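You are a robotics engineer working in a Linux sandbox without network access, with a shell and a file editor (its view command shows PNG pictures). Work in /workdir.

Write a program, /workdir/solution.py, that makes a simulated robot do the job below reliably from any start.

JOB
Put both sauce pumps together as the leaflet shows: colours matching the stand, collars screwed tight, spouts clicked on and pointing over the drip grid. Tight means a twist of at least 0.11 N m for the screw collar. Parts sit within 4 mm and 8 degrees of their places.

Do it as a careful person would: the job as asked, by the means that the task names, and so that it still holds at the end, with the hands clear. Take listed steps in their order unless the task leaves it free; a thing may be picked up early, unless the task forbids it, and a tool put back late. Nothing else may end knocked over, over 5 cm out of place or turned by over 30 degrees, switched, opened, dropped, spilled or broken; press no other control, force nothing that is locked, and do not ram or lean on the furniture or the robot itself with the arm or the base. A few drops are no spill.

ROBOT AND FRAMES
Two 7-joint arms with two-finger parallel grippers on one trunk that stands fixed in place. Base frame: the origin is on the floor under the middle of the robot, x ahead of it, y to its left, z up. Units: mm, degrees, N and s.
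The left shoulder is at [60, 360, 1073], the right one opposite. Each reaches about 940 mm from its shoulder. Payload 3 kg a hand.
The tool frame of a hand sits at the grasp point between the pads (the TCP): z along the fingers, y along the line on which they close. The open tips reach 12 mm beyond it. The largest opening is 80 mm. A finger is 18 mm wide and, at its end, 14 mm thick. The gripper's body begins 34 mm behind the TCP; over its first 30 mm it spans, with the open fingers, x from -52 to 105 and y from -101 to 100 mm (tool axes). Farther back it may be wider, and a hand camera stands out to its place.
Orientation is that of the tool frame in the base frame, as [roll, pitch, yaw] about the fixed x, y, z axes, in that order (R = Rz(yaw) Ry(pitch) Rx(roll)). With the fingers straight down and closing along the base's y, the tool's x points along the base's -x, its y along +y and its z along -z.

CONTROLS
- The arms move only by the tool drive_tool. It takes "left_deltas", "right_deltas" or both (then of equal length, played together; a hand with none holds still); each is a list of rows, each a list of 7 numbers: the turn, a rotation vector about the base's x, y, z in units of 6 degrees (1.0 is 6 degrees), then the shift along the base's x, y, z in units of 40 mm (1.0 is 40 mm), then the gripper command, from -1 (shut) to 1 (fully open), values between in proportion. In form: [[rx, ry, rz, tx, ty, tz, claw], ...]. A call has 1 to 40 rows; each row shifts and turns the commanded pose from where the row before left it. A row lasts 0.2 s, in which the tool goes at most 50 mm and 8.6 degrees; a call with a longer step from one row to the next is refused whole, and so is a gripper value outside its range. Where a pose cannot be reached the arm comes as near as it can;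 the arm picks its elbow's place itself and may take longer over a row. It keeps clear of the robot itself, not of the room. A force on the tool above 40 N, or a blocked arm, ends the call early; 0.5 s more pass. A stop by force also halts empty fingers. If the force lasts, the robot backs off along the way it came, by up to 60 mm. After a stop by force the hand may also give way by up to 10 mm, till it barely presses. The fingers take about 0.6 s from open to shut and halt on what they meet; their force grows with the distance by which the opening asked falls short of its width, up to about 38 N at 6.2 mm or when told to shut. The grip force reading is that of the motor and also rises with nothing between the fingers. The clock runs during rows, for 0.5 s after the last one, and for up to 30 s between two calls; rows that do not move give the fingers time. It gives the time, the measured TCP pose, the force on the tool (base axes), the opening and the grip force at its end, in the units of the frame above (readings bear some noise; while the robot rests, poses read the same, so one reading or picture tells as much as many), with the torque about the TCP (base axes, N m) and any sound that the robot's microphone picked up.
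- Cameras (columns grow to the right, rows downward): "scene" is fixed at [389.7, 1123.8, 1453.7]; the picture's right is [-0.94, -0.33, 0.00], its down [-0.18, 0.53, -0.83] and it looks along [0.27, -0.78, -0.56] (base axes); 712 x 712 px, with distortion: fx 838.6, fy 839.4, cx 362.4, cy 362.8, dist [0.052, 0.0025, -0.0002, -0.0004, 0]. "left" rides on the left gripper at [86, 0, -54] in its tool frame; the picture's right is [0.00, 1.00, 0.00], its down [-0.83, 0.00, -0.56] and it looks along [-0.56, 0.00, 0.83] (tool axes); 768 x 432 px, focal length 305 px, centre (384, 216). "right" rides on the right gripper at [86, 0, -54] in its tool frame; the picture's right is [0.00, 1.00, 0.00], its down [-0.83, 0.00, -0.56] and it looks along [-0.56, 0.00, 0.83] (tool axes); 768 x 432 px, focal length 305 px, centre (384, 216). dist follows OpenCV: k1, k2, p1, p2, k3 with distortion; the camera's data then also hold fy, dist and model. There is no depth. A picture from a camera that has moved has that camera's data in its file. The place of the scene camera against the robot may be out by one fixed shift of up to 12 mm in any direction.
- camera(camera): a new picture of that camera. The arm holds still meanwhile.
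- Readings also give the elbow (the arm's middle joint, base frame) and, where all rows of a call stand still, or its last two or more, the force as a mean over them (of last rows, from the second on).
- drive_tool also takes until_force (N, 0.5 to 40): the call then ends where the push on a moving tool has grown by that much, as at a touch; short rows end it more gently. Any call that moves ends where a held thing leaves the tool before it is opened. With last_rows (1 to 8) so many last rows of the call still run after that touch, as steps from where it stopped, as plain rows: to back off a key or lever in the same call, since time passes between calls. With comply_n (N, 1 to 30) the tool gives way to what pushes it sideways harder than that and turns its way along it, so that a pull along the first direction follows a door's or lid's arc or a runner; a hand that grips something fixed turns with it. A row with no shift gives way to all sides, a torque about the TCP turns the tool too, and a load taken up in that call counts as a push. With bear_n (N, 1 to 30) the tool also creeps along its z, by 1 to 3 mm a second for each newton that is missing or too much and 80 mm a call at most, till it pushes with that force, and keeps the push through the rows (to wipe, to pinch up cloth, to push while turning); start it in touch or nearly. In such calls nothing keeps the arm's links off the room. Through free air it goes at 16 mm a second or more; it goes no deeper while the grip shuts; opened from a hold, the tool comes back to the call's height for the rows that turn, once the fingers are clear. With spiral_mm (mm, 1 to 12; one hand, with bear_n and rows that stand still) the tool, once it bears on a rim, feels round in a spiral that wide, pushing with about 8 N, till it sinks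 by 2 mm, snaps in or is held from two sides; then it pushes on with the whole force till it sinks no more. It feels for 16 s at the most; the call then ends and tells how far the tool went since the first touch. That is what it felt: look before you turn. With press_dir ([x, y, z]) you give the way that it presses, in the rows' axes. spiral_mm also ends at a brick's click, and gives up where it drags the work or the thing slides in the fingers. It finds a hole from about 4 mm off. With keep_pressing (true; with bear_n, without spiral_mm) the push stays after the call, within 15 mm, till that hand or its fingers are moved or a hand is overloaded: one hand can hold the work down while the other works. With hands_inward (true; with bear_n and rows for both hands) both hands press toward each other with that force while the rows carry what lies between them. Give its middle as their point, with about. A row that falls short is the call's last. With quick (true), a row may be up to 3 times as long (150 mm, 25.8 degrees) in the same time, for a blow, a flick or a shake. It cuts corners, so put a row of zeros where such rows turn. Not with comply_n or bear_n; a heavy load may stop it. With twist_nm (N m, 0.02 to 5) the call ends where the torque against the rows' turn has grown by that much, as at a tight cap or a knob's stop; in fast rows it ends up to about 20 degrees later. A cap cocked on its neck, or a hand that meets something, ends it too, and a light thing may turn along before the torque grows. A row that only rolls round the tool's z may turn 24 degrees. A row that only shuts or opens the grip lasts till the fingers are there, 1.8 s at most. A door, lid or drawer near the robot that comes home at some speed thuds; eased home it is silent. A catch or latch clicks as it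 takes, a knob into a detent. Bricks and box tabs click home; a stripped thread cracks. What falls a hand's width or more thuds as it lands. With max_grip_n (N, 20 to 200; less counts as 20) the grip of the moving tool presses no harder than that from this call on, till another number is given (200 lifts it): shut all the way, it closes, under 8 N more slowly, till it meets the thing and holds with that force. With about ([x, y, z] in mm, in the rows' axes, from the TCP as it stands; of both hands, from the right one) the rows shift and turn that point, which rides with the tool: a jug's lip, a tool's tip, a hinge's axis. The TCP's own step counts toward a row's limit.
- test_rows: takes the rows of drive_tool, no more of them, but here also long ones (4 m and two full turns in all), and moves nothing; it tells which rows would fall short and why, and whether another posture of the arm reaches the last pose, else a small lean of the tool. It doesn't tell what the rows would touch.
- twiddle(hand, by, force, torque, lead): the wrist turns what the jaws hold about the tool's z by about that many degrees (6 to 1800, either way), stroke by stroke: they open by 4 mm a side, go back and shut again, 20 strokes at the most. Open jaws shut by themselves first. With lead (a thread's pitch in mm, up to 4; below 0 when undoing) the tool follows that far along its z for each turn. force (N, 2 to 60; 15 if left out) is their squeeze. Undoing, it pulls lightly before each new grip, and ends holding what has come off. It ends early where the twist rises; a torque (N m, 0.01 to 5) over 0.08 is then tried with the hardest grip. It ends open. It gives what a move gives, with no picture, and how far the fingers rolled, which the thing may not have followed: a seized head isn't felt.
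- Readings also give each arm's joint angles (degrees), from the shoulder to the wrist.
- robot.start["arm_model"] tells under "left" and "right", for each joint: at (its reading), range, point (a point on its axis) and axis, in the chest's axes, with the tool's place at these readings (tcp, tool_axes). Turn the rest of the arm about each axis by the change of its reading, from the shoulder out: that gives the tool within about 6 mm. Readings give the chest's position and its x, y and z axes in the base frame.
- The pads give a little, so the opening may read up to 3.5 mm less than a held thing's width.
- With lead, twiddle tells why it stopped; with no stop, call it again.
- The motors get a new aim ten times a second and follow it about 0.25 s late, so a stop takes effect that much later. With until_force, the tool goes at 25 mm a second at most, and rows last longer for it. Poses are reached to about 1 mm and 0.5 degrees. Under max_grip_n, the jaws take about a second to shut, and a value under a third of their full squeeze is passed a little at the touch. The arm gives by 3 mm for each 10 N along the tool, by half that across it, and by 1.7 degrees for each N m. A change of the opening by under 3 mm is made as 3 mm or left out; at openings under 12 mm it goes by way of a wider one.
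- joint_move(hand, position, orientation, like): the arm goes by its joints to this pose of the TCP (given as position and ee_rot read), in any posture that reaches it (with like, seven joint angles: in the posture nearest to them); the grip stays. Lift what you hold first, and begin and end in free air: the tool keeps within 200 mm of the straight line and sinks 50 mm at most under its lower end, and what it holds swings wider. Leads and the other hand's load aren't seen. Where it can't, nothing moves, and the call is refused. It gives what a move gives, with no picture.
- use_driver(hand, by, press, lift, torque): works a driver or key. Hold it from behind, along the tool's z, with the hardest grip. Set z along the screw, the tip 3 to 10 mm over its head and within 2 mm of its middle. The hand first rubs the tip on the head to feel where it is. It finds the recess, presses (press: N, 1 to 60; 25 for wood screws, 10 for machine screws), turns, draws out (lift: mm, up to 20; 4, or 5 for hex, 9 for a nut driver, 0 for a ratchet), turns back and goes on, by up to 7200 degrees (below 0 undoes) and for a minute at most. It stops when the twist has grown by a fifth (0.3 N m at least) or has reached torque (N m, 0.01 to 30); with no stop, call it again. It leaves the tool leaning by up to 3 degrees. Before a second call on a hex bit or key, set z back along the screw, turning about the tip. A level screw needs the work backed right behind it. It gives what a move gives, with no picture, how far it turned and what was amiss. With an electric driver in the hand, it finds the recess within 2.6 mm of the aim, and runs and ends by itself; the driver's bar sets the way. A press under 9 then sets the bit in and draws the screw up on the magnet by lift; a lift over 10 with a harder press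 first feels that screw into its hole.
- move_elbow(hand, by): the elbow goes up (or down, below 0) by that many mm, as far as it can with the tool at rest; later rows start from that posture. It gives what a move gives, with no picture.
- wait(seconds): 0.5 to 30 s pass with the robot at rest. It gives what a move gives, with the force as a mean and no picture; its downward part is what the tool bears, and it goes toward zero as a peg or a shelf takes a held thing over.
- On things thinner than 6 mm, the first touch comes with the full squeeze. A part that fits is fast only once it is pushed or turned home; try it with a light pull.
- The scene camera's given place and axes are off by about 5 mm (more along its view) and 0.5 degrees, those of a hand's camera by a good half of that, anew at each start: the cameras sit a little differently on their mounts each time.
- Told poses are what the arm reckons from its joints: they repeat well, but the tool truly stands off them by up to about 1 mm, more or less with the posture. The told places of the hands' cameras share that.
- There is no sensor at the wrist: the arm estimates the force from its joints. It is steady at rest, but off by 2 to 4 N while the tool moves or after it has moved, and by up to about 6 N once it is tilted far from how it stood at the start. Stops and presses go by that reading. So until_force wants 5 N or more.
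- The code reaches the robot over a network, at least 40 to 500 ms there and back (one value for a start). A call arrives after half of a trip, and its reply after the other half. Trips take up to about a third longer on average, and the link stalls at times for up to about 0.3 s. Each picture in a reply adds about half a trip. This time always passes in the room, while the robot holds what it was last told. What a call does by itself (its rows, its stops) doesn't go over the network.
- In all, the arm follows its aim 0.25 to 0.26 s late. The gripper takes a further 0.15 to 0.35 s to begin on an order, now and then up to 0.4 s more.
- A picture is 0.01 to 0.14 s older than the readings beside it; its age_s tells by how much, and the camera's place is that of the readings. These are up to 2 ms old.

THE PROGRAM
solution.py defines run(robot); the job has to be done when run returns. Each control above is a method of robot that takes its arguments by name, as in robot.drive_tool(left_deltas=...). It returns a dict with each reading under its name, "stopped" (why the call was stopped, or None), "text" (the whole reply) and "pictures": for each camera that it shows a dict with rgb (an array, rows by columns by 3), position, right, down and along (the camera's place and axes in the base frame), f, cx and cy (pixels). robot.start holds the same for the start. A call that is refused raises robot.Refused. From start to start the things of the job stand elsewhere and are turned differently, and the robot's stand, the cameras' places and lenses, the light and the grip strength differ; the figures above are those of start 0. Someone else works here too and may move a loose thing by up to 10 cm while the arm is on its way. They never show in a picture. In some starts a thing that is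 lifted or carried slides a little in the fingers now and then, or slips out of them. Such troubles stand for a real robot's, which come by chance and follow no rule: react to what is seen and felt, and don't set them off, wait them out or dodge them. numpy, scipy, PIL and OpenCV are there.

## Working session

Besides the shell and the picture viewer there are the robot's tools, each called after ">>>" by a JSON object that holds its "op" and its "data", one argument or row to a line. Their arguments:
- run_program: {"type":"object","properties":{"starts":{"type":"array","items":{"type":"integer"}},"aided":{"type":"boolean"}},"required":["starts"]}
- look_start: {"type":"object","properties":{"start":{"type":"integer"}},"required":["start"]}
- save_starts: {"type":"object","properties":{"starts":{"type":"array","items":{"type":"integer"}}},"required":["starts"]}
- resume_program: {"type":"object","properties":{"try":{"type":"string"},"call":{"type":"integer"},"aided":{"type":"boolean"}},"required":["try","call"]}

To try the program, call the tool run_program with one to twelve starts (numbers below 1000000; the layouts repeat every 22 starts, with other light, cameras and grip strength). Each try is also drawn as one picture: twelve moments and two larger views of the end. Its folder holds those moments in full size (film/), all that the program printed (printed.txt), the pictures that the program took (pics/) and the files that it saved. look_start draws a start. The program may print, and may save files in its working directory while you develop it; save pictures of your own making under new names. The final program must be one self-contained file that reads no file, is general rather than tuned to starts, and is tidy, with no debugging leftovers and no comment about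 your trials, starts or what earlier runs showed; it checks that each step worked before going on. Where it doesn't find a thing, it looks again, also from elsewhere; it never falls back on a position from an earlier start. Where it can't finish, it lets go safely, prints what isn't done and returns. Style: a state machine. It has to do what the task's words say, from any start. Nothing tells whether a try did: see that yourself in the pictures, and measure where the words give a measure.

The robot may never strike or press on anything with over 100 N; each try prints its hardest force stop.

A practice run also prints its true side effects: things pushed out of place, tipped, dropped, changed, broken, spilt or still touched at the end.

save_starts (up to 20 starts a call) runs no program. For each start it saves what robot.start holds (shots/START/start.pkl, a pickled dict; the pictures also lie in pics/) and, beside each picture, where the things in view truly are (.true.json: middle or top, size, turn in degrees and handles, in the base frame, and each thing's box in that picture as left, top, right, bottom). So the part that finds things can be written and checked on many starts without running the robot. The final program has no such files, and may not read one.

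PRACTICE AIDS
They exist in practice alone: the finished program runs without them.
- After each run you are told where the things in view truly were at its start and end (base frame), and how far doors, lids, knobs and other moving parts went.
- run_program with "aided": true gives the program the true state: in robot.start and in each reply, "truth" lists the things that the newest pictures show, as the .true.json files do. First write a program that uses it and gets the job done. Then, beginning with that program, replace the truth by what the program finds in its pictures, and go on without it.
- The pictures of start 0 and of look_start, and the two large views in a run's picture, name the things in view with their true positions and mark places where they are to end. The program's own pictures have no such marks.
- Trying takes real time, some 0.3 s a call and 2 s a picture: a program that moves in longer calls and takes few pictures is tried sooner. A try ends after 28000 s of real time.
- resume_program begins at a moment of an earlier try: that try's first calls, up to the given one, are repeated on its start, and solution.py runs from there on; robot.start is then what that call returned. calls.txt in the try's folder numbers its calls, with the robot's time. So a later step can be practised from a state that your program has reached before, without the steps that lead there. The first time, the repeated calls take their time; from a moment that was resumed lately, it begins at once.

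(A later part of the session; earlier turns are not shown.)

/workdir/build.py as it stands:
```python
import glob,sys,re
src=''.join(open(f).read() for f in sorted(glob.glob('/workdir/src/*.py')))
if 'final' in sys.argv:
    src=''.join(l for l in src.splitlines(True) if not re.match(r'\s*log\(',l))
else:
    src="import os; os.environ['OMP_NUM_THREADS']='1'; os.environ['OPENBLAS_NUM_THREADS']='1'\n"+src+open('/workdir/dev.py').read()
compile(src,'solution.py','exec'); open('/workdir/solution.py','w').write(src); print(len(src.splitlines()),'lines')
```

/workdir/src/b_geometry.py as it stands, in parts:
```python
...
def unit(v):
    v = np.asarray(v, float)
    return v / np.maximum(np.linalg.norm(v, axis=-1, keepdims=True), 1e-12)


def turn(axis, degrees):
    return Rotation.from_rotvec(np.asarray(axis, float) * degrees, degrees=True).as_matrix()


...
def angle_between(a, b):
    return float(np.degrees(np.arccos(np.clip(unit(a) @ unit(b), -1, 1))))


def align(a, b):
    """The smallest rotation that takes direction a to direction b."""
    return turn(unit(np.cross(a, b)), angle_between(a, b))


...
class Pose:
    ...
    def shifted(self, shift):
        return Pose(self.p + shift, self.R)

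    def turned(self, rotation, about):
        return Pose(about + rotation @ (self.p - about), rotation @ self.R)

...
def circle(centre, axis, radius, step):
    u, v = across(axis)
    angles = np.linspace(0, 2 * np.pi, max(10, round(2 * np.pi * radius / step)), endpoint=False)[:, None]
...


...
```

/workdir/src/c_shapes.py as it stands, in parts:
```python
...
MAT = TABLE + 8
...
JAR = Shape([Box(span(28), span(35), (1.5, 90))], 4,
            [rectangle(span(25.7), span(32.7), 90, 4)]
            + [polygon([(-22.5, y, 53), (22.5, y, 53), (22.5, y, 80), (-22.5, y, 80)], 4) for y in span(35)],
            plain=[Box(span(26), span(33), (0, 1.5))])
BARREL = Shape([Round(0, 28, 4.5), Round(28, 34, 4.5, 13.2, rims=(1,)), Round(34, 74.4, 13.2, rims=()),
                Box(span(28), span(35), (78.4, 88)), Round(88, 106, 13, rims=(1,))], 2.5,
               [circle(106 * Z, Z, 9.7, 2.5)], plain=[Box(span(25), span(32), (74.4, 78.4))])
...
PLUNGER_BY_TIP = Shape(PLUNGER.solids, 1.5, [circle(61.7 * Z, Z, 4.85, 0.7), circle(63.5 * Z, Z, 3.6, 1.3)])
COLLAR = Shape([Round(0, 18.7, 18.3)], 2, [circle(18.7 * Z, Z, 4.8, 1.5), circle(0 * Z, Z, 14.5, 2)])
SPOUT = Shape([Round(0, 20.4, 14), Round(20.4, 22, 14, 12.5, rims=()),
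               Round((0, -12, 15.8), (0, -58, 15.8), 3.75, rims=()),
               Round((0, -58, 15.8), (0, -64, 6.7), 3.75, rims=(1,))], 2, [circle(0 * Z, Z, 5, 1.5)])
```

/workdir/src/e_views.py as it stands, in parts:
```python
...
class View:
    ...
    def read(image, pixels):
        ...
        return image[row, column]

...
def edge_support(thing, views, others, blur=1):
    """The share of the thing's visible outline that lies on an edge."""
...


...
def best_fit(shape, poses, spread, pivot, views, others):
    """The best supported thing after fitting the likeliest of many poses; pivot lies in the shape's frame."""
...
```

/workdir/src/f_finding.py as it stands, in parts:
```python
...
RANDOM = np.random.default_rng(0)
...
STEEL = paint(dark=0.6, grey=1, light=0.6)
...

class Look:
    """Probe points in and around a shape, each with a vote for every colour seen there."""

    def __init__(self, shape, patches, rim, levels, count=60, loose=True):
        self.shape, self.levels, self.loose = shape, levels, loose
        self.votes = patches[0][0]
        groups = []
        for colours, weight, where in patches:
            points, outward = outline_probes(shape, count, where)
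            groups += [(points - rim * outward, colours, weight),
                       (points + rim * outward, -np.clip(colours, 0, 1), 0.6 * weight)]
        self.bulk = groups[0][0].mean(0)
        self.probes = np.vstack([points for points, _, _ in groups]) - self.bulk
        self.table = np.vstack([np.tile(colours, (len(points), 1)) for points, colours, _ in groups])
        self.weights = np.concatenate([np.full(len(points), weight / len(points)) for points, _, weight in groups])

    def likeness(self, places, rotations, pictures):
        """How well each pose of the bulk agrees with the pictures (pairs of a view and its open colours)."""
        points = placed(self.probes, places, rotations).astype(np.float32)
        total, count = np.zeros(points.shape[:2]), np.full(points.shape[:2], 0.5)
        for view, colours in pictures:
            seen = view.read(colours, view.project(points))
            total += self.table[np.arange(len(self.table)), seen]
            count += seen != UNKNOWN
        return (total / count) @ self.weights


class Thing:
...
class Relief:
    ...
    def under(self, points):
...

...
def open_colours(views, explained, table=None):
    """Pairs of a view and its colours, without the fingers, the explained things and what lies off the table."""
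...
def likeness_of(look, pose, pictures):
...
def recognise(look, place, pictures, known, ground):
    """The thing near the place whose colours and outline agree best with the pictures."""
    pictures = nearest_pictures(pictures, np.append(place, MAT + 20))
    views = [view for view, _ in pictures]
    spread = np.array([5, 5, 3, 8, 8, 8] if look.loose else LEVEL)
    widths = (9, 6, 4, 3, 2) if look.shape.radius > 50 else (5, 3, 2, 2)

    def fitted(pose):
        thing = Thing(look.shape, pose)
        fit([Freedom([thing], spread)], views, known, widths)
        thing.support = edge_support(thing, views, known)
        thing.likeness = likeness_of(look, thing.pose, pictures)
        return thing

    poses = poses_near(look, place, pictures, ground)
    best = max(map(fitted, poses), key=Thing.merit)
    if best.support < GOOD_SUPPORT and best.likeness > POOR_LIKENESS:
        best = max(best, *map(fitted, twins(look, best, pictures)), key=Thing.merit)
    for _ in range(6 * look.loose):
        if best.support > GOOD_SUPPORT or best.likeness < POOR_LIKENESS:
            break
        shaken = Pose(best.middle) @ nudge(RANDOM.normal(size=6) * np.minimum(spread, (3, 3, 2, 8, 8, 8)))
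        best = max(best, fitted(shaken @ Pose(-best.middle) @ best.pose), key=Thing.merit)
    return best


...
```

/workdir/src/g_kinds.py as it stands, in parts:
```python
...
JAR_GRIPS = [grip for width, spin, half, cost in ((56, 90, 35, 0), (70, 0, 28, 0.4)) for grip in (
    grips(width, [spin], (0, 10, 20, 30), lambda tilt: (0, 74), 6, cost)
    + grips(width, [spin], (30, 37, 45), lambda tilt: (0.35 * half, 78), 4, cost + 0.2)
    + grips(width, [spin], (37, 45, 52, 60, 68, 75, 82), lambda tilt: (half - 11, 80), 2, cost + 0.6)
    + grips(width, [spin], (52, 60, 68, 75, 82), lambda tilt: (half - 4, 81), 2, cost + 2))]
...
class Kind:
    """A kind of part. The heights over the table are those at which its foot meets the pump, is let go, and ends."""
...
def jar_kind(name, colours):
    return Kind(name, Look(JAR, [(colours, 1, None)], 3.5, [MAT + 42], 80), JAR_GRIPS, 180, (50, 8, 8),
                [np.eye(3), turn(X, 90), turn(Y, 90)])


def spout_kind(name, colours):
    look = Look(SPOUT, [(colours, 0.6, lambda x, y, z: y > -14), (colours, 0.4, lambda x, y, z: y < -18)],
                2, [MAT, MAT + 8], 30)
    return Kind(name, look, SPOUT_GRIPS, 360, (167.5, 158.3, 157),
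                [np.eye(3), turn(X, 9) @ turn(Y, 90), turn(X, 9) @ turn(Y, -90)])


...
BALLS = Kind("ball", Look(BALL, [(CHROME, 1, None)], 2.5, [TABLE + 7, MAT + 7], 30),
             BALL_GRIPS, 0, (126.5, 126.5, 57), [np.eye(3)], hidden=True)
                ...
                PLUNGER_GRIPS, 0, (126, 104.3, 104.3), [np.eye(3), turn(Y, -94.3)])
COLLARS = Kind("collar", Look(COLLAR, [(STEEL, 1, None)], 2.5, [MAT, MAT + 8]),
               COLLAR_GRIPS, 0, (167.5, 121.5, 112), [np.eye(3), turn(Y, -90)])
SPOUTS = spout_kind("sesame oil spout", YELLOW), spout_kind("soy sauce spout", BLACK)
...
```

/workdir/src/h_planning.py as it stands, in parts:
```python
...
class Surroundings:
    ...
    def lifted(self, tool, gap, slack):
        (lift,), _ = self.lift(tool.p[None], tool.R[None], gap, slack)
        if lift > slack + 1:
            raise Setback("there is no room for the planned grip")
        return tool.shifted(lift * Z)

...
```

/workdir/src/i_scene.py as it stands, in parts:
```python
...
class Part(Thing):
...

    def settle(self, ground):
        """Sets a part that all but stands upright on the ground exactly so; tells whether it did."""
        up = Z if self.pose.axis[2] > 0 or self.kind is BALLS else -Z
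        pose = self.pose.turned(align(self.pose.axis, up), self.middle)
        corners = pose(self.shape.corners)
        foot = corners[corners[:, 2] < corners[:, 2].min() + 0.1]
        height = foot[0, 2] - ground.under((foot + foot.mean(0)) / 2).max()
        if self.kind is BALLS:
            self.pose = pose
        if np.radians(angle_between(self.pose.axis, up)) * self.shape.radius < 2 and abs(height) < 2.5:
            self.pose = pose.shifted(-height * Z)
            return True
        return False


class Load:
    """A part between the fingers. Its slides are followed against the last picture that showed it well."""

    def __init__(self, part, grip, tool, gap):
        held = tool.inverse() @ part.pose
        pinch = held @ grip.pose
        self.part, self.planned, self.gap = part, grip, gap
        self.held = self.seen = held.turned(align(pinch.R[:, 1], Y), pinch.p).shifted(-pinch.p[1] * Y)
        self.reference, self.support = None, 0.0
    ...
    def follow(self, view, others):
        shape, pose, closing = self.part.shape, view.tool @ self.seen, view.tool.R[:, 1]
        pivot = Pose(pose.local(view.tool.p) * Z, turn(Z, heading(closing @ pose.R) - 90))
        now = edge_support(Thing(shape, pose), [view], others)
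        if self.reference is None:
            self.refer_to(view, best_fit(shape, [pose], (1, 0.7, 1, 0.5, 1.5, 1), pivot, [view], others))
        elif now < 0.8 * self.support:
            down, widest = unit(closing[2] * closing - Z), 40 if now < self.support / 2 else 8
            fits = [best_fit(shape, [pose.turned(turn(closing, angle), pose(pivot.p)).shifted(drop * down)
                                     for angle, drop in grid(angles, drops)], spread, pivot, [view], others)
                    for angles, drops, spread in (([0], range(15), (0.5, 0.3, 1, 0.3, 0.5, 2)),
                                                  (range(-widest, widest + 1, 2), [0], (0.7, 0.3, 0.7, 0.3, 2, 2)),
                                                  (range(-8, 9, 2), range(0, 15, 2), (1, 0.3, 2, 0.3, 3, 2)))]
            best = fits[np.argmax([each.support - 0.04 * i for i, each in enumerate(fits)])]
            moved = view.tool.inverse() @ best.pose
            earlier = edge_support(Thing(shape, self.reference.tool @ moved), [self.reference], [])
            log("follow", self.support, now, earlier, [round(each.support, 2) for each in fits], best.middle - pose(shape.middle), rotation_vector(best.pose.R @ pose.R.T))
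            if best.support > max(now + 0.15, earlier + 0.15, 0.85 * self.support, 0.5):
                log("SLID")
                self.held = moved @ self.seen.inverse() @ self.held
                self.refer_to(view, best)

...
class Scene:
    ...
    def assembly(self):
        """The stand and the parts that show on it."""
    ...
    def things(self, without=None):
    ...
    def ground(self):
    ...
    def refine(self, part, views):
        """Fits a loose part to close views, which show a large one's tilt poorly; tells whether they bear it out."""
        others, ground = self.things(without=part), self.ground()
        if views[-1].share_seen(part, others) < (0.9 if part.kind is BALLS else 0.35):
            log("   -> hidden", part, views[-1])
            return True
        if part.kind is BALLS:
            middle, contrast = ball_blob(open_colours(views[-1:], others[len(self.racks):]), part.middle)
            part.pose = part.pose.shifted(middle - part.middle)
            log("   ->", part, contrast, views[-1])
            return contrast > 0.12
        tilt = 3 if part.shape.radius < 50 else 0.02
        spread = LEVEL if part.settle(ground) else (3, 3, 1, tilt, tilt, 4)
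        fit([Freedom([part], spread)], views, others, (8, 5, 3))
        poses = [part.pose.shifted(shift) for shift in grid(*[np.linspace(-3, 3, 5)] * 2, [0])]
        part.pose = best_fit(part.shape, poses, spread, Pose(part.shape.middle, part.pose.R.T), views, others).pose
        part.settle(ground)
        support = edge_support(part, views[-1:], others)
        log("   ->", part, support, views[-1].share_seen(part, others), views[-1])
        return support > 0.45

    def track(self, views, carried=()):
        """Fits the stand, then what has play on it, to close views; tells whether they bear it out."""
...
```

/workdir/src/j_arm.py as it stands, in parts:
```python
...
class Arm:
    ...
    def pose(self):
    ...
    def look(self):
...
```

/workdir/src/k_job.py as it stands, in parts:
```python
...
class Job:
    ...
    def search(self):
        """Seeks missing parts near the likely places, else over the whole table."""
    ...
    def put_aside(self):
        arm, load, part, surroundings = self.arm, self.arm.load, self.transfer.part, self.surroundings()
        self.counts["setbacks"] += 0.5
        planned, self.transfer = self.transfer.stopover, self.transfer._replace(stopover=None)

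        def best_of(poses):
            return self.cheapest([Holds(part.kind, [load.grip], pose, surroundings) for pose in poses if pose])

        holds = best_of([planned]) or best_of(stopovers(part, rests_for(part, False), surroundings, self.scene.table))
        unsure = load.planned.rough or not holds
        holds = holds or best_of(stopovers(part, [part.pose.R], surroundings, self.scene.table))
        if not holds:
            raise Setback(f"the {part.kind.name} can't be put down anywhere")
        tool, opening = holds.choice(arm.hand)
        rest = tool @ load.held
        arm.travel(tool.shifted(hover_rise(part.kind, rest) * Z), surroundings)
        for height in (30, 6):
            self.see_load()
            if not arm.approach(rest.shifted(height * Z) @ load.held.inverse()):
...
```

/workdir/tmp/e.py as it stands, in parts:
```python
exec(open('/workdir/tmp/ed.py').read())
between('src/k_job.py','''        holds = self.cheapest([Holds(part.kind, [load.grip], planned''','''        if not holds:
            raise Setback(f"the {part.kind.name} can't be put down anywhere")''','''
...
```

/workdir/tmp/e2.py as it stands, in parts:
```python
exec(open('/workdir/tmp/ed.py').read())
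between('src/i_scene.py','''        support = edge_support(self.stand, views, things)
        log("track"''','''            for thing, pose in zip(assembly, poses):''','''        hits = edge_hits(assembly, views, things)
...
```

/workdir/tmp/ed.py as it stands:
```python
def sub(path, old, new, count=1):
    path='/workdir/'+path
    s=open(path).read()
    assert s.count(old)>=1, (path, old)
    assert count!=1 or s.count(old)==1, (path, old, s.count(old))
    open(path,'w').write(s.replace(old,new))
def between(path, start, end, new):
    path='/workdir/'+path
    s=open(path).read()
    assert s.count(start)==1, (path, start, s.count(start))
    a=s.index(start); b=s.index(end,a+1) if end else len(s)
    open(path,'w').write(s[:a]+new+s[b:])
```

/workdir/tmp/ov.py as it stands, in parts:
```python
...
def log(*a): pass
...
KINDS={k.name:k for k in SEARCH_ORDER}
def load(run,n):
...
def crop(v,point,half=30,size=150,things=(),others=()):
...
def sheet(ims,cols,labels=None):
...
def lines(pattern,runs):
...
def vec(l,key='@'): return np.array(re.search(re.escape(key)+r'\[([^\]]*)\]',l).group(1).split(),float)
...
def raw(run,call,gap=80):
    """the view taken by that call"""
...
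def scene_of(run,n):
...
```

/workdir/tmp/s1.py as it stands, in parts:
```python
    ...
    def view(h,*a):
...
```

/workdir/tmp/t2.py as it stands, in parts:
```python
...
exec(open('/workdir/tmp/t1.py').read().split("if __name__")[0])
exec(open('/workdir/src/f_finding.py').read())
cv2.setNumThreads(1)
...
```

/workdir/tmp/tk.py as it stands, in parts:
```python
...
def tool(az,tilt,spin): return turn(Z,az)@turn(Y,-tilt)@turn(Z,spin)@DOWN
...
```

```bash
cd /workdir && cat > tmp/e3.py <<'E'
exec(open('/workdir/tmp/ed.py').read())
sub('src/f_finding.py','''    """Probe points in and around a shape, each with a vote for every colour seen there."""

    def __init__(self, shape, patches, rim, levels, count=60, loose=True):
        self.shape, self.levels, self.loose = shape, levels, loose
''','''    """Probe points in and around a shape, each with a vote for every colour seen there.

    Its hinges (pairs of a point and an axis) are those about which a turn changes its looks but little."""

    def __init__(self, shape, patches, rim, levels, count=60, loose=True, hinges=()):
        self.shape, self.levels, self.loose, self.hinges = shape, levels, loose, hinges
''')
sub('src/f_finding.py','''    for _ in range(6 * look.loose):
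''','''    for point, axis in look.hinges if best.likeness > 0 else ():
        poses = [best.pose @ Pose().turned(turn(axis, angle), point) for angle in range(0, 360, 6)]
        best = max(best, fitted(best_fit(look.shape, poses, spread, Pose(point), views, known).pose), key=Thing.merit)
    for _ in range(6 * look.loose):
''')
sub('src/g_kinds.py','''                2, [MAT, MAT + 8], 30)
    return Kind(name, look, SPOUT''','''                2, [MAT, MAT + 8], 30, hinges=[(11 * Z, Z), (11 * Z, unit((0, -45, 4.8)))])
    return Kind(name, look, SPOUT''')
E
python tmp/e3.py; (python tmp/x7.py soy.*spout 5 > tmp/o1.txt &  python tmp/x7.py 'oil spout' 8 > tmp/o2.txt; wait); cat tmp/o1.txt tmp/o2.txt
```

```text
023_start31 soy sauce spout 90 ['BAD 5/T89/0.63', '1/T91/0.71', '1/T91/0.71', '1/T91/0.71', '1/T91/0.71']
023_start33 soy sauce spout 180 ['1/T180/0.67', 'BAD 1/T0/0.53', '1/T180/0.67', 'BAD 1/T0/0.53', '1/T180/0.67']
023_start56 soy sauce spout 90 ['BAD 15/T89/0.79', 'BAD 16/T89/0.79', '1/T90/0.82', '1/T90/0.82', '1/T90/0.82']
5 60 144.74652481079102
0 56 134.67051029205322
```

```bash
cd /workdir && cat > tmp/x8.py <<'E'
exec(open('/workdir/tmp/ov.py').read())
import pickle,time
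ims=[];lab=[]
for run,name,cs,nxt,p,truth,tilt in pickle.load(open('/workdir/tmp/searches.pkl','rb')):
    if not ('soy sauce spout'==name and (run[-2:]=='33' and tilt==180 or run[-2:]=='56' and tilt==90)): continue
    kind=KINDS[name]; sc=scene_of(run,nxt)
    sc.loose=[q for q in sc.loose if not (q.kind is kind and np.linalg.norm(q.middle-p)<25)]
    vs=[raw(run,c) for c in cs]; seen=[]
    pics=open_colours(vs,sc.leaflets+sc.assembly()+sc.loose,sc.table)
    for k in range(7):
        t=recognise(kind.look,truth[:2]+RANDOM.uniform(-10,10,2),pics,sc.things(),sc.ground())
        key=round(t.support,2)
        print(run,t.middle-truth,angle_between(t.pose.axis,Z),t.support,t.likeness,t.pose(SPOUT.corners)[:,2].min())
        if key not in seen and len(ims)<20 and len(seen)<3:
            seen.append(key); ims+=[crop(v,truth,50,250,[t]) for v in vs[:3]]; lab+=[f'{key} T{angle_between(t.pose.axis,Z):.0f}']*3
sheet(ims,6,lab)
E
python tmp/x8.py
```

```text
023_start33 [-0.9  0.4  1.9] 1.2223027593405527 0.6752157262223727 0.24224338779752222 750.0601120863206
023_start33 [-0.9  0.3  1.7] 1.334656995049527 0.678564463259395 0.2592507948799739 750.0428839511776
023_start33 [-1.   0.4  1.9] 1.1361276337300774 0.6766359977613585 0.24117672108847002 750.0706047653242
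023_start33 [-1.1 -0.7  1.7] 178.70137436751784 0.7640101121461932 0.5191026465905405 748.8616988321185
023_start33 [-1.1 -0.7  1.7] 178.70471226648968 0.7634562970375404 0.5205841282486284 748.865771344223
023_start33 [-1.1 -0.7  1.8] 178.71702168295468 0.7641890969113786 0.5188063505768145 748.916630417983
023_start33 [-3.7  3.7  0.1] 121.97234940501376 0.4541802445840082 0.22877460553406412 745.153366136691
023_start33 [ -5.2  -1.2 -13. ] 88.92014642930963 0.5276207264272066 0.129837039453012 720.4335417629313
023_start33 [-0.  -0.6  1.1] 178.68542621189343 0.7766718792228383 0.5181629636552599 748.2282931392305
023_start33 [-0.1 -0.6  1.1] 178.63651688971578 0.7772806917580597 0.5163851858774822 748.2676323961393
023_start33 [-0.1 -0.6  1.1] 178.63918092264058 0.7775798800423291 0.5181629635492961 748.2615866086566
023_start33 [-5.  -2.3 -3.3] 6.661444717506411 0.35657488489158423 -0.019081479284498406 741.9484758663345
023_start33 [-0.1 -0.6  1.1] 178.6091300135175 0.7780634142446321 0.5192296302583483 748.2537331498678
023_start33 [-0.1 -0.6  1.1] 178.69766208591543 0.7773008690564511 0.5181629636552599 748.2694565917009
023_start33 [0.2 0.2 3.2] 1.8446420940205046 0.732548804255946 0.20260740870016591 749.9283928635878
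023_start33 [  6.   -9.6 -12. ] 43.57693207260938 0.4467195599873926 0.09143703891612863 727.5387922789901
023_start33 [0.4 2.8 2.8] 161.30078385438821 0.39534446975857496 0.12284444664142746 740.8543002853265
023_start33 [-0.4  0.1  1.1] 179.1644757989366 0.8090064281677134 0.5253333328035144 748.602401338586
023_start33 [0.1 4.4 1.9] 161.27417053699025 0.34212717371701834 0.09742222372690838 742.8287114631067
023_start33 [  9.8  16.9 -24. ] 61.899550761817466 0.4974173637303677 0.07982222355736623 699.0195219671788
023_start33 [-0.4  0.1  1.1] 179.16153440408135 0.8087530810302755 0.5235555551317004 748.6035479252045
023_start56 [ 0.6 -0.3  0.4] 89.6184679735081 0.819574929390585 0.49790476057264543 748.3607473882063
023_start56 [-15.2  -0.1 -20.1] 89.31654307885445 0.7724152846462892 0.21246137659385728 700.2950915378764
023_start56 [ 0.6 -0.3  0.4] 89.61302222149996 0.8196312988681418 0.49790476057264543 748.3633845881502
023_start56 [-16.3   0.1 -20.6] 89.02958525981573 0.7680979493024908 0.22984973588065497 699.1769466645387
023_start56 [ -4.4   0.4 -11.5] 89.26556759105563 0.7752936879043671 0.21948783184233164 720.8784523180725
023_start56 [-24.    1.2  20.7] 88.8100503176692 0.3559516278984054 0.1179496307928095 745.8254913900801
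023_start56 [-0.6  3.8 -4. ] 8.867249587320792 0.6188249415496268 0.34650581969912103 742.4201172247454
```

View /workdir/tmp/m.png

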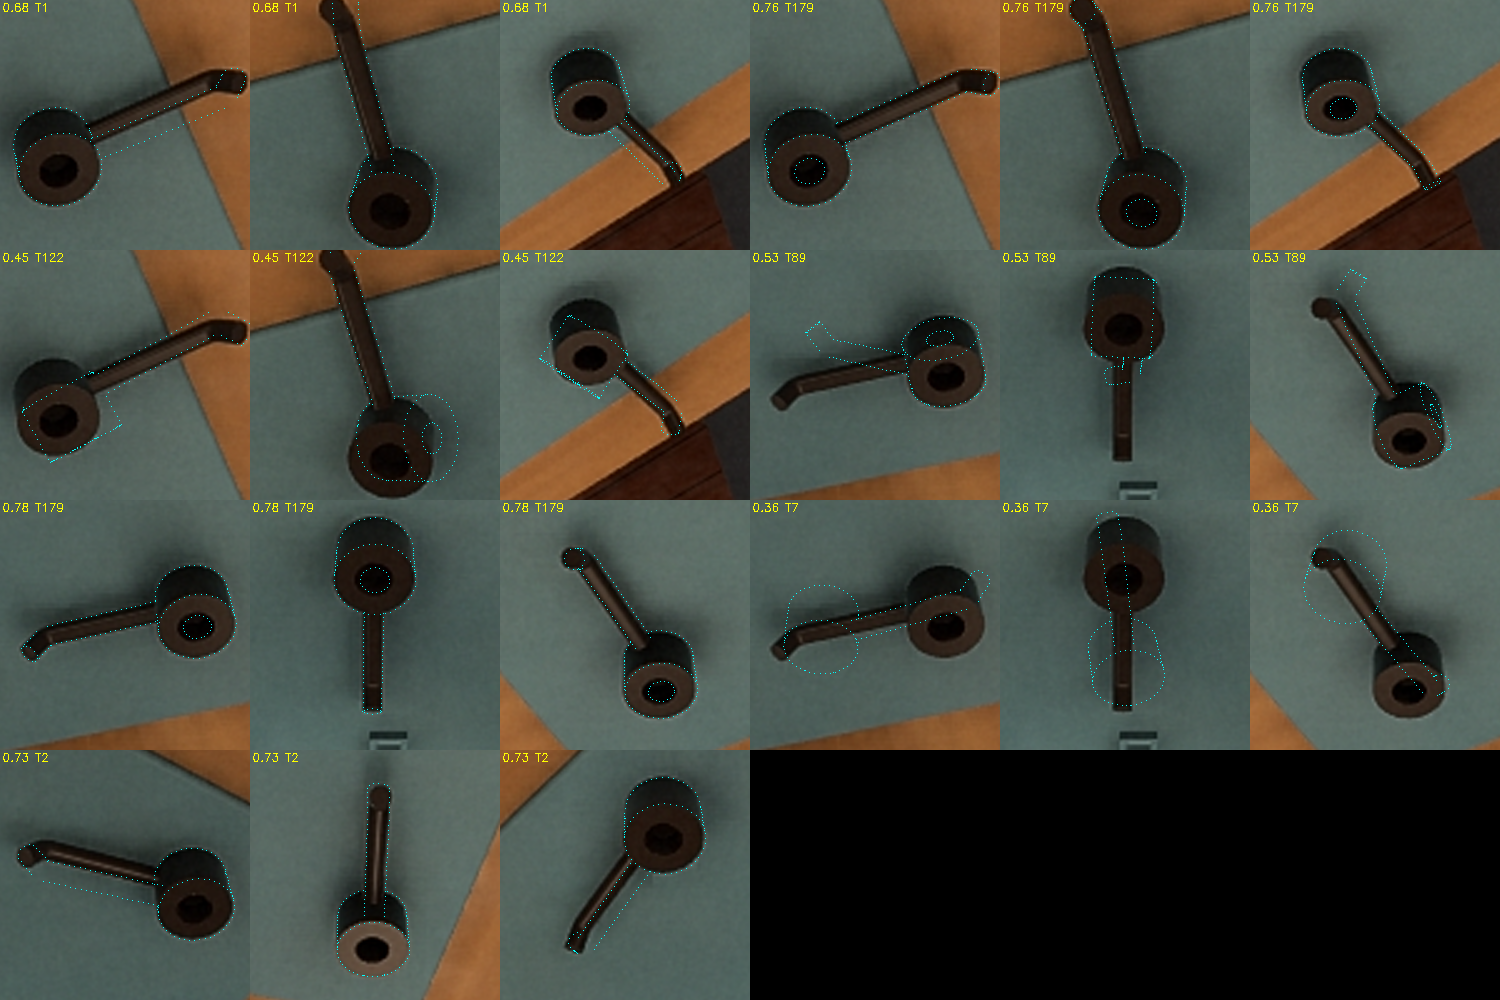

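```bash
cd /workdir && cat > tmp/e4.py <<'E'
exec(open('/workdir/tmp/ed.py').read())
sub('src/f_finding.py','''    Its hinges (pairs of a point and an axis) are those about which a turn changes its looks but little."""

    def __init__(self, shape, patches, rim, levels, count=60, loose=True, hinges=()):
        self.shape, self.levels, self.loose, self.hinges = shape, levels, loose, hinges
''','''    Its doubles are families of poses, in its own frame, in which the shape looks much the same."""

    def __init__(self, shape, patches, rim, levels, count=60, loose=True, doubles=()):
        self.shape, self.levels, self.loose, self.doubles = shape, levels, loose, doubles
''')
between('src/f_finding.py','''    for point, axis in look.hinges''','''    for _ in range(6 * look.loose):''','''    for family in look.doubles if best.likeness > 0 else ():
        double = best_fit(look.shape, [best.pose @ pose for pose in family], spread, Pose(look.bulk), views, known)
        best = max(best, fitted(double.pose), key=Thing.merit)
''')
sub('src/f_finding.py','''        thing.likeness = likeness_of(look, thing.pose, pictures)
        return thing
''','''        corners = thing.pose(look.shape.corners)
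        sunk = (np.minimum(ground.under(corners), MAT) - corners[:, 2]).max()
        thing.likeness = likeness_of(look, thing.pose, pictures) - 0.03 * max(sunk - 4, 0)
        return thing
''')
between('src/g_kinds.py','''def spout_kind(''','''    return Kind(name, look, SPOUT''','''def spout_kind(name, colours):
    doubles = [[Pose().turned(turn(axis, angle), 11 * Z) for angle in range(step, 360, step)]
               for axis, step in ((Z, 5), (unit((0, -45, 4.8)), 15), (Y, 180))]
    look = Look(SPOUT, [(colours, 0.6, lambda x, y, z: y > -14), (colours, 0.4, lambda x, y, z: y < -18)],
                2, [MAT, MAT + 8], 30, doubles=doubles)
''')
E
python tmp/e4.py; (python tmp/x7.py soy.*spout 7 > tmp/o1.txt &  (python tmp/x7.py 'oil spout' 5;  python tmp/x7.py 'barrel|collar|plunger|spring|jar' 2) > tmp/o2.txt; wait); cat tmp/o1.txt tmp/o2.txt
```

```text
0 84 186.17764282226562
0 35 76.37837767601013
022_start22 sesame oil jar 89 ['1/T90/0.64', 'none']
023_start58 barrel 140 ['none', '1/T139/0.60']
023_start58 collar 180 ['BAD 0/T0/0.69', '0/T180/0.80']
3 100 80.03634285926819
```

```bash
cd /workdir && cat > tmp/e5.py <<'E'
exec(open('/workdir/tmp/ed.py').read())
sub('src/f_finding.py','''class Look:''','''def swivels(point, axis, step):
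    return [Pose().turned(turn(axis, angle), point) for angle in range(step, 360, step)]


class Look:''')
sub('src/g_kinds.py','''    doubles = [[Pose().turned(turn(axis, angle), 11 * Z) for angle in range(step, 360, step)]
               for axis, step in ((Z, 5), (unit((0, -45, 4.8)), 15), (Y, 180))]
''','''    doubles = [swivels(11 * Z, axis, step) for axis, step in ((Z, 5), (unit((0, -45, 4.8)), 15), (Y, 180))]
''')
sub('src/g_kinds.py','''    return Kind(name, Look(JAR, [(colours, 1, None)], 3.5, [MAT + 42], 80), JAR_GRIPS, 180, (50, 8, 8),
                [np.eye(3), turn(X, 90), turn(Y, 90)])
''','''    look = Look(JAR, [(colours, 1, None)], 3.5, [MAT + 42], 80, doubles=[swivels(JAR.middle, X, 180)])
    return Kind(name, look, JAR_GRIPS, 180, (50, 8, 8), [np.eye(3), turn(X, 90), turn(Y, 90)])
''')
sub('src/g_kinds.py','''Look(COLLAR, [(STEEL, 1, None)], 2.5, [MAT, MAT + 8]),
''','''Look(COLLAR, [(STEEL, 1, None)], 2.5, [MAT, MAT + 8],
                              doubles=[swivels(COLLAR.middle, X, 180)]),
''')
sub('src/k_job.py','unsure = load.planned.rough or not holds\n','unsure = load.planned.rough or not holds or self.counts["carries"]\n')
E
python tmp/e5.py; (python tmp/x7.py 'collar|jar' 5 > tmp/o1.txt &  python tmp/p1.py $(seq 100 110) > tmp/o2.txt; wait); cat tmp/o1.txt tmp/o2.txt
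```

```text
022_start13 soy sauce jar 89 ['0/T89/0.66', '0/T90/0.66', '0/T90/0.66', '0/T90/0.66', 'none']
1 100 83.74936008453369
100 14 [] [('soy sauce jar', array([ 1.3, -2.4, -0.4]), 7, 7)] 29
101 14 [] [('sesame oil jar', array([0.6, 2. , 0. ]), 0, 0), ('sesame oil spout', array([-0.5,  2.1,  0. ]), 0, 0), ('collar', array([-0.5,  2.1,  0.4]), 0, 0)] 36
102 14 [] [] 34
103 14 [] [('ball', array([1., 2., 0.]), 0, 0)] 36
104 14 [] [('sesame oil jar', array([1.9, 1.5, 0.1]), 10, 10)] 24
105 14 [] [('sesame oil spout', array([-0.3,  2. , -0. ]), 0, 0), ('soy sauce spout', array([-1.6, -1.2, -0.4]), 21, 21)] 36
106 14 [] [] 36
107 14 [] [('barrel', array([-0.6,  2. ,  0. ]), 0, 0)] 30
108 14 [] [('soy sauce jar', array([ 1., -2., -0.]), 0, 0)] 39
109 14 [] [] 32
110 14 [] [] 32
```

```bash
cd /workdir && cat > tmp/x9.py <<'E'
exec(open('/workdir/tmp/ov.py').read())
cv2.setNumThreads(1)
res=collections.defaultdict(list)
for f in sorted(glob.glob('/workdir/runs/023_*/log.txt')):
    run=f.split('/')[-2]; L=open(f).read().split('\n')
    for i,l in enumerate(L):
        if ' plan ' not in l: continue
        m=re.search(r'plan (.*?)@.*? T([\d.]+) err\[([^\]]*)\] T(\d+)',l)
        if not m or m.group(1)=='ball' or int(m.group(4))<3: continue
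        nx=[x for x in L[i+1:i+12] if '   ->' in x][:2]
        if len(nx)<2 or any('hidden' in x for x in nx) or any('SETBACK' in x and 'no longer' in x for x in L[i+1:i+9]): continue
        ns=[int(re.search(r'<(\d+)>',x).group(1)) for x in nx]
        if ns[1]!=ns[0]+1: continue
        sc=scene_of(run,ns[0]); vs=[load(run,n)[0] for n in ns]
        part=min((p for p in sc.loose if p.kind.name==m.group(1)),key=lambda p:np.linalg.norm(p.middle-vec(l)),default=None)
        if part is None: continue
        part.pose=part.pose.shifted(vec(l)-part.middle)
        truth=vec(nx[1])-vec(nx[1],'err'); old=vec(nx[1],'err')
        part.settle(sc.ground())
        ok=[sc.refine(part,vs[:1]),sc.refine(part,vs)]
        e=part.middle-truth
        res[m.group(1).split()[-1]].append([np.linalg.norm(old[:2]),abs(old[2]),np.linalg.norm(e[:2]),abs(e[2]),all(ok)])
        if not all(ok) or np.linalg.norm(e)>3: print(run,ns,m.group(1),old,e,ok)
np.set_printoptions(precision=2)
for k,r in res.items(): r=np.array(r,float); print(k,len(r),r.mean(0),r.max(0))
E
cat > tmp/e6.py <<'E'
exec(open('/workdir/tmp/ed.py').read())
between('src/i_scene.py','''    def settle(self''','''class Load:''','''    def settle(self, ground):
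        """Sets a part that all but rests on the ground exactly so; tells whether it stands upright there."""
        up = Z if self.pose.axis[2] > 0 or self.kind is BALLS else -Z
        upright = self.pose.turned(align(self.pose.axis, up), self.middle)
        if self.kind is BALLS:
            self.pose = upright
        standing = np.radians(angle_between(self.pose.axis, up)) * self.shape.radius < 2
        for pose in [upright] * int(standing) + [self.pose]:
            corners = pose(self.shape.corners)
            height = (corners[:, 2] - ground.under(corners[:, None] + circle(0 * Z, Z, 3, 2)[:, :3]).min(1)).min()
            if abs(height) < 3.5:
                self.pose = pose.shifted(-height * Z)
                return standing
        return False


''')
sub('src/i_scene.py','(3, 3, 1, tilt, tilt, 4)','(3, 3, 0.1, tilt, tilt, 4)')
E
python tmp/e6.py; time python tmp/x9.py
```

```text
023_start31 [174, 175] collar [ 0.7  2.1 -0.8] [0.6 1.7 0.6] [True, False]
023_start33 [131, 132] plunger [-0.6 -1.5  1.2] [ 0.2 -3.4  2.5] [True, True]
023_start33 [167, 168] sesame oil spout [-50.2  16.8  -3.3] [-50.7  15.5  -2.8] [True, True]
023_start37 [160, 161] sesame oil spout [ 0.8 -1.2 -1.1] [ 1.  -0.6  3.3] [True, True]
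023_start56 [174, 175] soy sauce spout [ 3.   4.3 -5.5] [ 2.9  4.  -4. ] [True, True]
jar 13 [0.85 0.78 0.99 0.49 1.  ] [1.93 2.1  2.05 1.72 1.  ]
barrel 38 [1.03 1.37 0.93 0.68 1.  ] [2.59 2.4  2.36 1.12 1.  ]
plunger 11 [1.06 0.64 1.07 0.83 1.  ] [1.77 1.8  3.45 2.51 1.  ]
collar 8 [1.31 0.65 1.23 0.69 0.88] [3.23 1.9  2.86 1.35 1.  ]
spout 21 [3.94 1.14 3.9  0.78 1.  ] [52.94  5.5  52.99  3.98  1.  ]
spring 6 [0.91 0.47 0.81 0.1  1.  ] [1.65 1.5  1.81 0.3  1.  ]
real	0m59.890s
user	0m57.021s
sys	0m1.930s
```

```bash
cd /workdir && cat > tmp/e7.py <<'E'
exec(open('/workdir/tmp/ed.py').read())
between('src/i_scene.py','''    def settle(self''','''class Load:''','''    def settle(self, ground):
        """Sets a part that all but rests on the ground exactly so; tells whether it stands upright there."""
        def lowest(pose):
            corners = pose(self.shape.corners)
            heights = corners[:, 2] - ground.under(corners[:, None] + circle(0 * Z, Z, 3, 2)[:, :3]).min(1)
            return corners[heights.argmin()], heights.min()

        up = Z if self.pose.axis[2] > 0 or self.kind is BALLS else -Z
        upright = self.pose.turned(align(self.pose.axis, up), self.middle)
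        if self.kind is BALLS:
            self.pose = upright
        if np.radians(angle_between(self.pose.axis, up)) * self.shape.radius < 2 and abs(lowest(upright)[1]) < 2.5:
            self.pose = upright.shifted(-lowest(upright)[1] * Z)
            return True
        for _ in range(5):
            (corner, height), bulk, gyration = lowest(self.pose), self.pose(self.kind.look.bulk), self.shape.radius / 2
            lever = np.cross(corner - bulk, Z) / gyration * (height < 0)
            rise = -height / (1 + lever @ lever) * (-5 < height < 3.5)
            self.pose = self.pose.turned(turn(lever, np.degrees(rise / gyration)), bulk).shifted(rise * Z)
        return False


''')
sub('src/h_planning.py','if lift > slack + 1:','if lift > slack + 2:')
E
python tmp/e7.py; time python tmp/x9.py
```

```text
023_start31 [174, 175] collar [ 0.7  2.1 -0.8] [0.6 1.8 0.4] [True, False]
023_start33 [167, 168] sesame oil spout [-50.2  16.8  -3.3] [-50.5  16.2  -2.8] [True, True]
023_start56 [174, 175] soy sauce spout [ 3.   4.3 -5.5] [1.5 3.2 5.2] [True, False]
jar 13 [0.85 0.78 1.01 0.45 1.  ] [1.93 2.1  1.98 1.04 1.  ]
barrel 38 [1.03 1.37 0.93 0.66 1.  ] [2.59 2.4  2.36 1.12 1.  ]
plunger 11 [1.06 0.64 0.94 0.67 1.  ] [1.77 1.8  2.18 2.02 1.  ]
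collar 8 [1.31 0.65 1.14 0.57 0.88] [3.23 1.9  2.39 1.15 1.  ]
spout 21 [3.94 1.14 3.84 0.76 0.95] [52.94  5.5  53.04  5.18  1.  ]
spring 6 [0.91 0.47 0.85 0.08 1.  ] [1.65 1.5  1.83 0.16 1.  ]
real	0m59.910s
user	0m57.227s
sys	0m1.858s
```

```bash
cd /workdir && cat > tmp/x10.py <<'E'
exec(open('/workdir/tmp/ov.py').read())
good=collections.defaultdict(list); bad=[]
for run,l,ns in lines(r'   -> [^h]',"02[23]_*"):
    m=re.search(r'-> (.*?)@.*?err\[([^\]]*)\] T(\d+) ([\d.-]+) ',l)
    if not m: continue
    e=np.linalg.norm(np.array(m.group(2).split(),float)); s=float(m.group(4))
    if e<6: good[m.group(1)].append(s)
    else: bad.append((m.group(1),round(e),s))
np.set_printoptions(precision=2)
for k,v in good.items(): print(k,len(v),np.sort(v)[:6],np.median(v))
print(bad)
E
python tmp/x10.py; grep -n "<17[45]>" runs/023_start31/log.txt | cut -c1-150
```

```text
sesame oil jar 58 [0.46 0.57 0.6  0.61 0.62 0.62] 0.775
soy sauce jar 74 [0.52 0.53 0.53 0.56 0.57 0.57] 0.72
barrel 144 [0.58 0.6  0.61 0.62 0.63 0.63] 0.78
ball 109 [0.18 0.19 0.2  0.2  0.2  0.2 ] 0.44
spring 102 [0.35 0.49 0.51 0.52 0.55 0.56] 0.7
plunger 110 [0.54 0.58 0.61 0.63 0.63 0.63] 0.75
collar 101 [0.56 0.57 0.59 0.6  0.62 0.62] 0.73
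sesame oil spout 52 [0.35 0.51 0.69 0.7  0.73 0.73] 0.82
soy sauce spout 67 [0.62 0.62 0.67 0.69 0.71 0.72] 0.83
[('sesame oil jar', 91, 0.0), ('ball', 10, -0.0), ('ball', 7, -0.0), ('ball', 10, -0.0), ('ball', 10, -0.0), ('ball', 9, -0.0), ('ball', 9, -0.0), ('ball', 10, -0.0), ('ball', 10, -0.0), ('ball', 10, -0.0), ('ball', 11, -0.0), ('ball', 10, -0.0), ('ball', 10, -0.0), ('ball', 11, -0.0), ('ball', 10, -0.0), ('ball', 10, -0.0), ('ball', 10, -0.0), ('ball', 10, -0.0), ('collar', 61, 0.01), ('barrel', 60, 0.49), ('barrel', 60, 0.46), ('sesame oil spout', 91, 0.0), ('sesame oil jar', 11, 0.4), ('sesame oil spout', 53, 0.66), ('sesame oil spout', 53, 0.6), ('soy sauce spout', 65, 0.06), ('sesame oil jar', 58, 0.05), ('barrel', 30, 0.32), ('soy sauce spout', 6, 0.55), ('soy sauce spout', 8, 0.46)]
585:1155 #577    -> collar@[ 785.7 -254.1  754.9] T21.4 err[ 0.7  1.9 -0.1] T18 0.79 1.00 <174>
586:1158 #579    -> collar@[ 785.7 -253.9  754.2] T21.3 err[ 0.7  2.1 -0.8] T18 0.56 1.00 <175>
```

```bash
cd /workdir && cat > tmp/e8.py <<'E'
exec(open('/workdir/tmp/ed.py').read())
sub('src/i_scene.py','''        return support > 0.45

    def track(''','''        return support > 0.3 and edge_support(part, views, others) > 0.45

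    def track(''')
between('src/i_scene.py','''            down, widest = unit(''','''            best = fits[''','''            ups = np.linspace(Z, view.tool.R @ self.reference.tool.R[2], 3)
            downs = unit(np.outer(ups @ closing, closing) - ups)[:1 if angle_between(ups[0], ups[-1]) < 15 else 3]
            widest = 40 if now < self.support / 2 else 8
            fits = [best_fit(shape, [pose.turned(turn(closing, angle), pose(pivot.p)).shifted(drop * down)
                                     for angle, drop in grid(angles, drops) for down in downs[:3 if drop else 1]],
                             spread, pivot, [view], others)
                    for angles, drops, spread in (([0], range(17), (0.5, 0.3, 1, 0.3, 0.5, 2)),
                                                  (range(-widest, widest + 1, 2), [0], (0.7, 0.3, 0.7, 0.3, 2, 2)),
                                                  (range(-8, 9, 2), range(0, 17, 2), (1, 0.3, 2, 0.3, 3, 2)))]
''')
E
python tmp/e8.py; grep -n "SETBACK\|SLID\|follow" runs/023_start32/log.txt | cut -c1-170 | head -30
```

```text
187:335 #188 follow 0.62 0.16 0.39 [0.29, 0.31, 0.28] [  0.7  -0.  -11.3] [-0.  -0.2 -0.4]
190:335 #188 SETBACK the stand is no longer where it was
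201:358 #198 follow 0.62 0.16 0.25 [0.28, 0.27, 0.28] [ -0.1   0.1 -12.7] [ 0.   0.1 -0.3]
204:358 #198 SETBACK the stand is no longer where it was
215:381 #208 follow 0.62 0.16 0.39 [0.27, 0.3, 0.28] [  0.7   0.  -11.6] [-0.  -0.3 -0.2]
218:381 #208 SETBACK the stand is no longer where it was
229:404 #218 follow 0.62 0.17 0.29 [0.27, 0.3, 0.27] [  0.1  -0.  -12.9] [ 0.  -0.   0.2]
232:404 #218 SETBACK the stand is no longer where it was
243:422 #228 follow 0.62 0.17 0.13 [0.69, 0.26, 0.72] [ -4.5   0.1 -13.9] [-2.6  1.9  1.1]
244:422 #228 SLID
263:459 #252 follow 0.63 0.44 0.28 [0.66, 0.67, 0.67] [ 0.1  0.  -0.5] [0.  0.4 0.4]
264:459 #252 SLID
355:579 #333 SETBACK the spring slipped out of the fingers
407:665 #382 follow 0.57 0.42 0.26 [0.77, 0.67, 0.79] [-0.4 -0.2 -1.8] [-0.1  0.3  0. ]
408:665 #382 SLID
411:670 #384 follow 0.77 0.60 0.54 [0.62, 0.67, 0.67] [ 2.   0.1 -0.3] [  0.8 -10.2  -0.1]
489:784 #459 SETBACK the plunger slipped out of the fingers
666:1209 #618 follow 0.79 0.50 0.61 [0.61, 0.67, 0.66] [ 0.2  0.1 -0.3] [ 1.3 -1.2  0.5]
672:1212 #620 follow 0.79 0.47 0.61 [0.64, 0.69, 0.69] [ 0.1  0.1 -0.2] [ 1.1 -0.9  0.3]
678:1215 #622 follow 0.79 0.54 0.61 [0.68, 0.7, 0.7] [-0.1  0.1 -0.1] [ 0.1 -0.1 -0.2]
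710:1258 #652 follow 0.75 0.46 0.51 [0.74, 0.75, 0.75] [-0.2  0.1  0.2] [ 0.1 -0.1 -0.2]
711:1258 #652 SLID
```

```bash
cd /workdir && sed -n '176,190p;243,247p' runs/023_start32/log.txt | cut -c1-150; cat > tmp/x11.py <<'E'
exec(open('/workdir/tmp/ov.py').read())
def log(*a): print(*a)
run='023_start32'
ns=[n[0] for _,l,n in lines(r'^3[0-3]\d .*load barrel',run)]; print(ns)
v0,t0=load(run,ns[-2]); v1,t1=load(run,ns[-1])
L=Load.__new__(Load); L.part=t0[-1]; L.held=L.seen=v0.held; L.reference=None
L.follow(v0,t0[:-1]); L.follow(v1,t1[:-1]); print((v1.tool@L.held)(BARREL.middle),[t['centre'] for t in v1.truth if 'barrel' in t['name']])
E
python tmp/x11.py
```

```text
314 #175 STATE dropping_pick barrel
317 #176   travel left [767.  638.2 902.6] 865.00 [-22.   38.8   0.7  97.6   4.4  16.3  13.7] 0.89 None
317 #177    -> barrel@[806.4 664.4 766.9] T71.4 err[-0.6  0.4  0.9] T71 0.74 1.00 <56>
320 #179    -> barrel@[805.8 664.3 767.6] T71.4 err[-1.2  0.3  1.6] T71 0.79 0.96 <57>
322 #180   approach [ 0.4  0.3 -0.4] [ 1.4 -1.1 -0.3] None
324 #181   approach [-0.5 -0.2 -0.5] [ 2.4 -1.2 -0.9] None
325 #182   approach [ 0.1  0.2 -0.3] [ 1.5 -1.3 -1.4] None
326 #183 closed 25.20 26
326 #184 load barrel@[805.9 664.4 767.7] T71.5 err[-0.1 -0.6  1.7] T71 25.20 <58>
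330 #186 STATE fit_part barrel
335 #187   travel left [806.7 230.4 969.7] 865.00 [  31.2   34.6  -25.   106.8  -11.6   -2.4 -149.2] 1.80 None
335 #188 follow 0.62 0.16 0.39 [0.29, 0.31, 0.28] [  0.7  -0.  -11.3] [-0.  -0.2 -0.4]
335 #188 load barrel@[807.6 231.2 918. ] T0.2 err[-13.4   0.2   1. ] T1 24.40 <59>
335 #188 track [756.2 217.5 740. ] -6.75 0.13
335 #188 SETBACK the stand is no longer where it was
422 #228 follow 0.62 0.17 0.13 [0.69, 0.26, 0.72] [ -4.5   0.1 -13.9] [-2.6  1.9  1.1]
422 #228 SLID
422 #228 load barrel@[ 693.8 -171.9  870.9] T72.8 err[-0.2  0.1  1.9] T71 24.10 <79>
427 #229   approach [-1.2  1.  -0.6] [ 0.9 -1.4 -2. ] None
427 #230 load barrel@[ 697.1 -171.4  797.1] T73.6 err[ 0.1 -0.4  2.1] T72 23.90 <80>
[58, 59]
follow 0.5656074851230969 0.14899604455856663 0.10943635388212745 [0.7, 0.26, 0.75] [13.6  0.5  0.1] [ 0.1 -1.   0.8]
SLID
[821.2 231.6 918.1] [[821.0, 231.0, 917.0], [717.0, 243.0, 813.0]]
```

```bash
cd /workdir
cat > tmp/x12.py <<'E'
import glob,re
for f in sorted(glob.glob('/workdir/runs/02[023]_*/log.txt')):
    run=f.split('/')[-2]; L=open(f).read().split('\n'); state=None
    for i,l in enumerate(L):
        if ' STATE ' in l: state=l.split()[3]
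        if 'slipped' in l and 'DROPPED' not in L[i-1] and 'DROPPED' not in L[i-2]:
            ld=next((x for x in L[i::-1] if ' load ' in x or ' plan ' in x),''); fo=next((x for x in L[i:] if ' found ' in x),'')
            g=lambda x:(re.search(r'@(\[[^\]]*\]) T([\d.]+)',x) or [0,'',''])
            tr=[x for x in L[max(i-3,0):i] if 'travel' in x]
            print(run,l.split()[0],state,l.split('the ')[1][:16],'| last',g(ld)[1],'| to',tr and re.search(r'\[[^\]]*\]',tr[-1])[0],'| found',g(fo)[1],g(fo)[2])
E
python tmp/x12.py | sed 's/  */ /g'
```

```text
020_start18 554 recover plunger slipped | last [745.5 418.4 780.2] | to [839.9 140.5 967.5] | found [816.7 364.2 756.2] 94.1
020_start2 132 pick sesame oil jar s | last [906. 656.9 794.5] | to [] | found [902. 655.5 793.4] 0.5
020_start5 350 pick barrel slipped o | last [653.4 -87.3 768.4] | to [] | found 
020_start8 623 pick spring slipped o | last [ 773.7 -125.2 765.3] | to [] | found [ 774. -126.7 765. ] 180.0
020_start9 239 pick barrel slipped o | last [811.8 407.8 793.2] | to [] | found [811.9 407.6 793. ] 0.0
020_start9 1223 recover sesame oil spout | last [710.3 580.1 759.2] | to [769.3 183. 971.9] | found [795.4 553.5 765.2] 171.6
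022_start11 228 pick barrel slipped o | last [881.4 377.4 793. ] | to [] | found [881.7 376.8 793. ] 0.0
022_start13 161 put_aside soy sauce jar sl | last [ 853.3 -241.2 792.9] | to [ 654. -338. 939.3] | found [ 797.6 -307.5 772.3] 91.1
022_start13 301 put_aside barrel slipped o | last [ 868. -118.4 767.9] | to [ 640.7 -117.1 899.2] | found [ 840. -140.6 772.5] 68.2
022_start15 904 recover sesame oil spout | last [633.4 683.4 750.2] | to [665.1 217.3 961.4] | found [639.5 532.1 758.9] 89.1
022_start22 106 put_aside sesame oil jar s | last [821.2 634.3 792.6] | to [ 643.9 -137.9 938.9] | found [783.6 761.3 774.5] 90.0
023_start27 769 dropping_pick plunger slipped | last [ 681. -254.2 754.9] | to [] | found [ 679. -263.9 755.8] 94.4
023_start31 184 put_aside soy sauce jar sl | last [ 922.7 -236.3 793.1] | to [ 668.4 -332. 942.3] | found [ 954.2 -395.4 766.1] 87.3
023_start31 709 dropping_pick spring slipped o | last [645.1 -81.4 765. ] | to [] | found [645.8 -82.4 765. ] 180.0
023_start33 644 recover plunger slipped | last [622.2 462.9 780.1] | to [802.4 192.6 968.4] | found [593.7 289.4 748.2] 92.8
023_start33 1356 dropping_pick soy sauce spout | last [ 691.5 -116.9 759.2] | to [] | found [ 612.1 -128.6 759. ] 0.0
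023_start33 1573 dropping_pick soy sauce spout | last [683.9 -14. 759.1] | to [] | found [681.9 -11.6 759. ] 180.0
023_start33 1705 put_aside soy sauce spout | last [ 677.9 -158. 788.2] | to [] | found [ 679.2 -155.5 758.6] 90.8
023_start38 143 dropping_pick sesame oil jar s | last [935.4 593.5 792. ] | to [] | found [939. 603.5 791.7] 9.5
023_start58 255 dropping_pick barrel slipped o | last [817.8 16.7 767.7] | to [] | found [747.8 105.5 788.9] 140.0
023_start63 430 dropping_pick plunger slipped | last [611.2 437.8 779.9] | to [] | found [611.4 438.1 779.7] 0.0
```

```bash
cd /workdir && rm -f drops.txt steps.txt && python build.py && df -h /workdir | tail -1 && du -sh runs
```

```text
2284 lines
/dev/vda        252G  6.5G   75G   8% /
4.9G	runs
```

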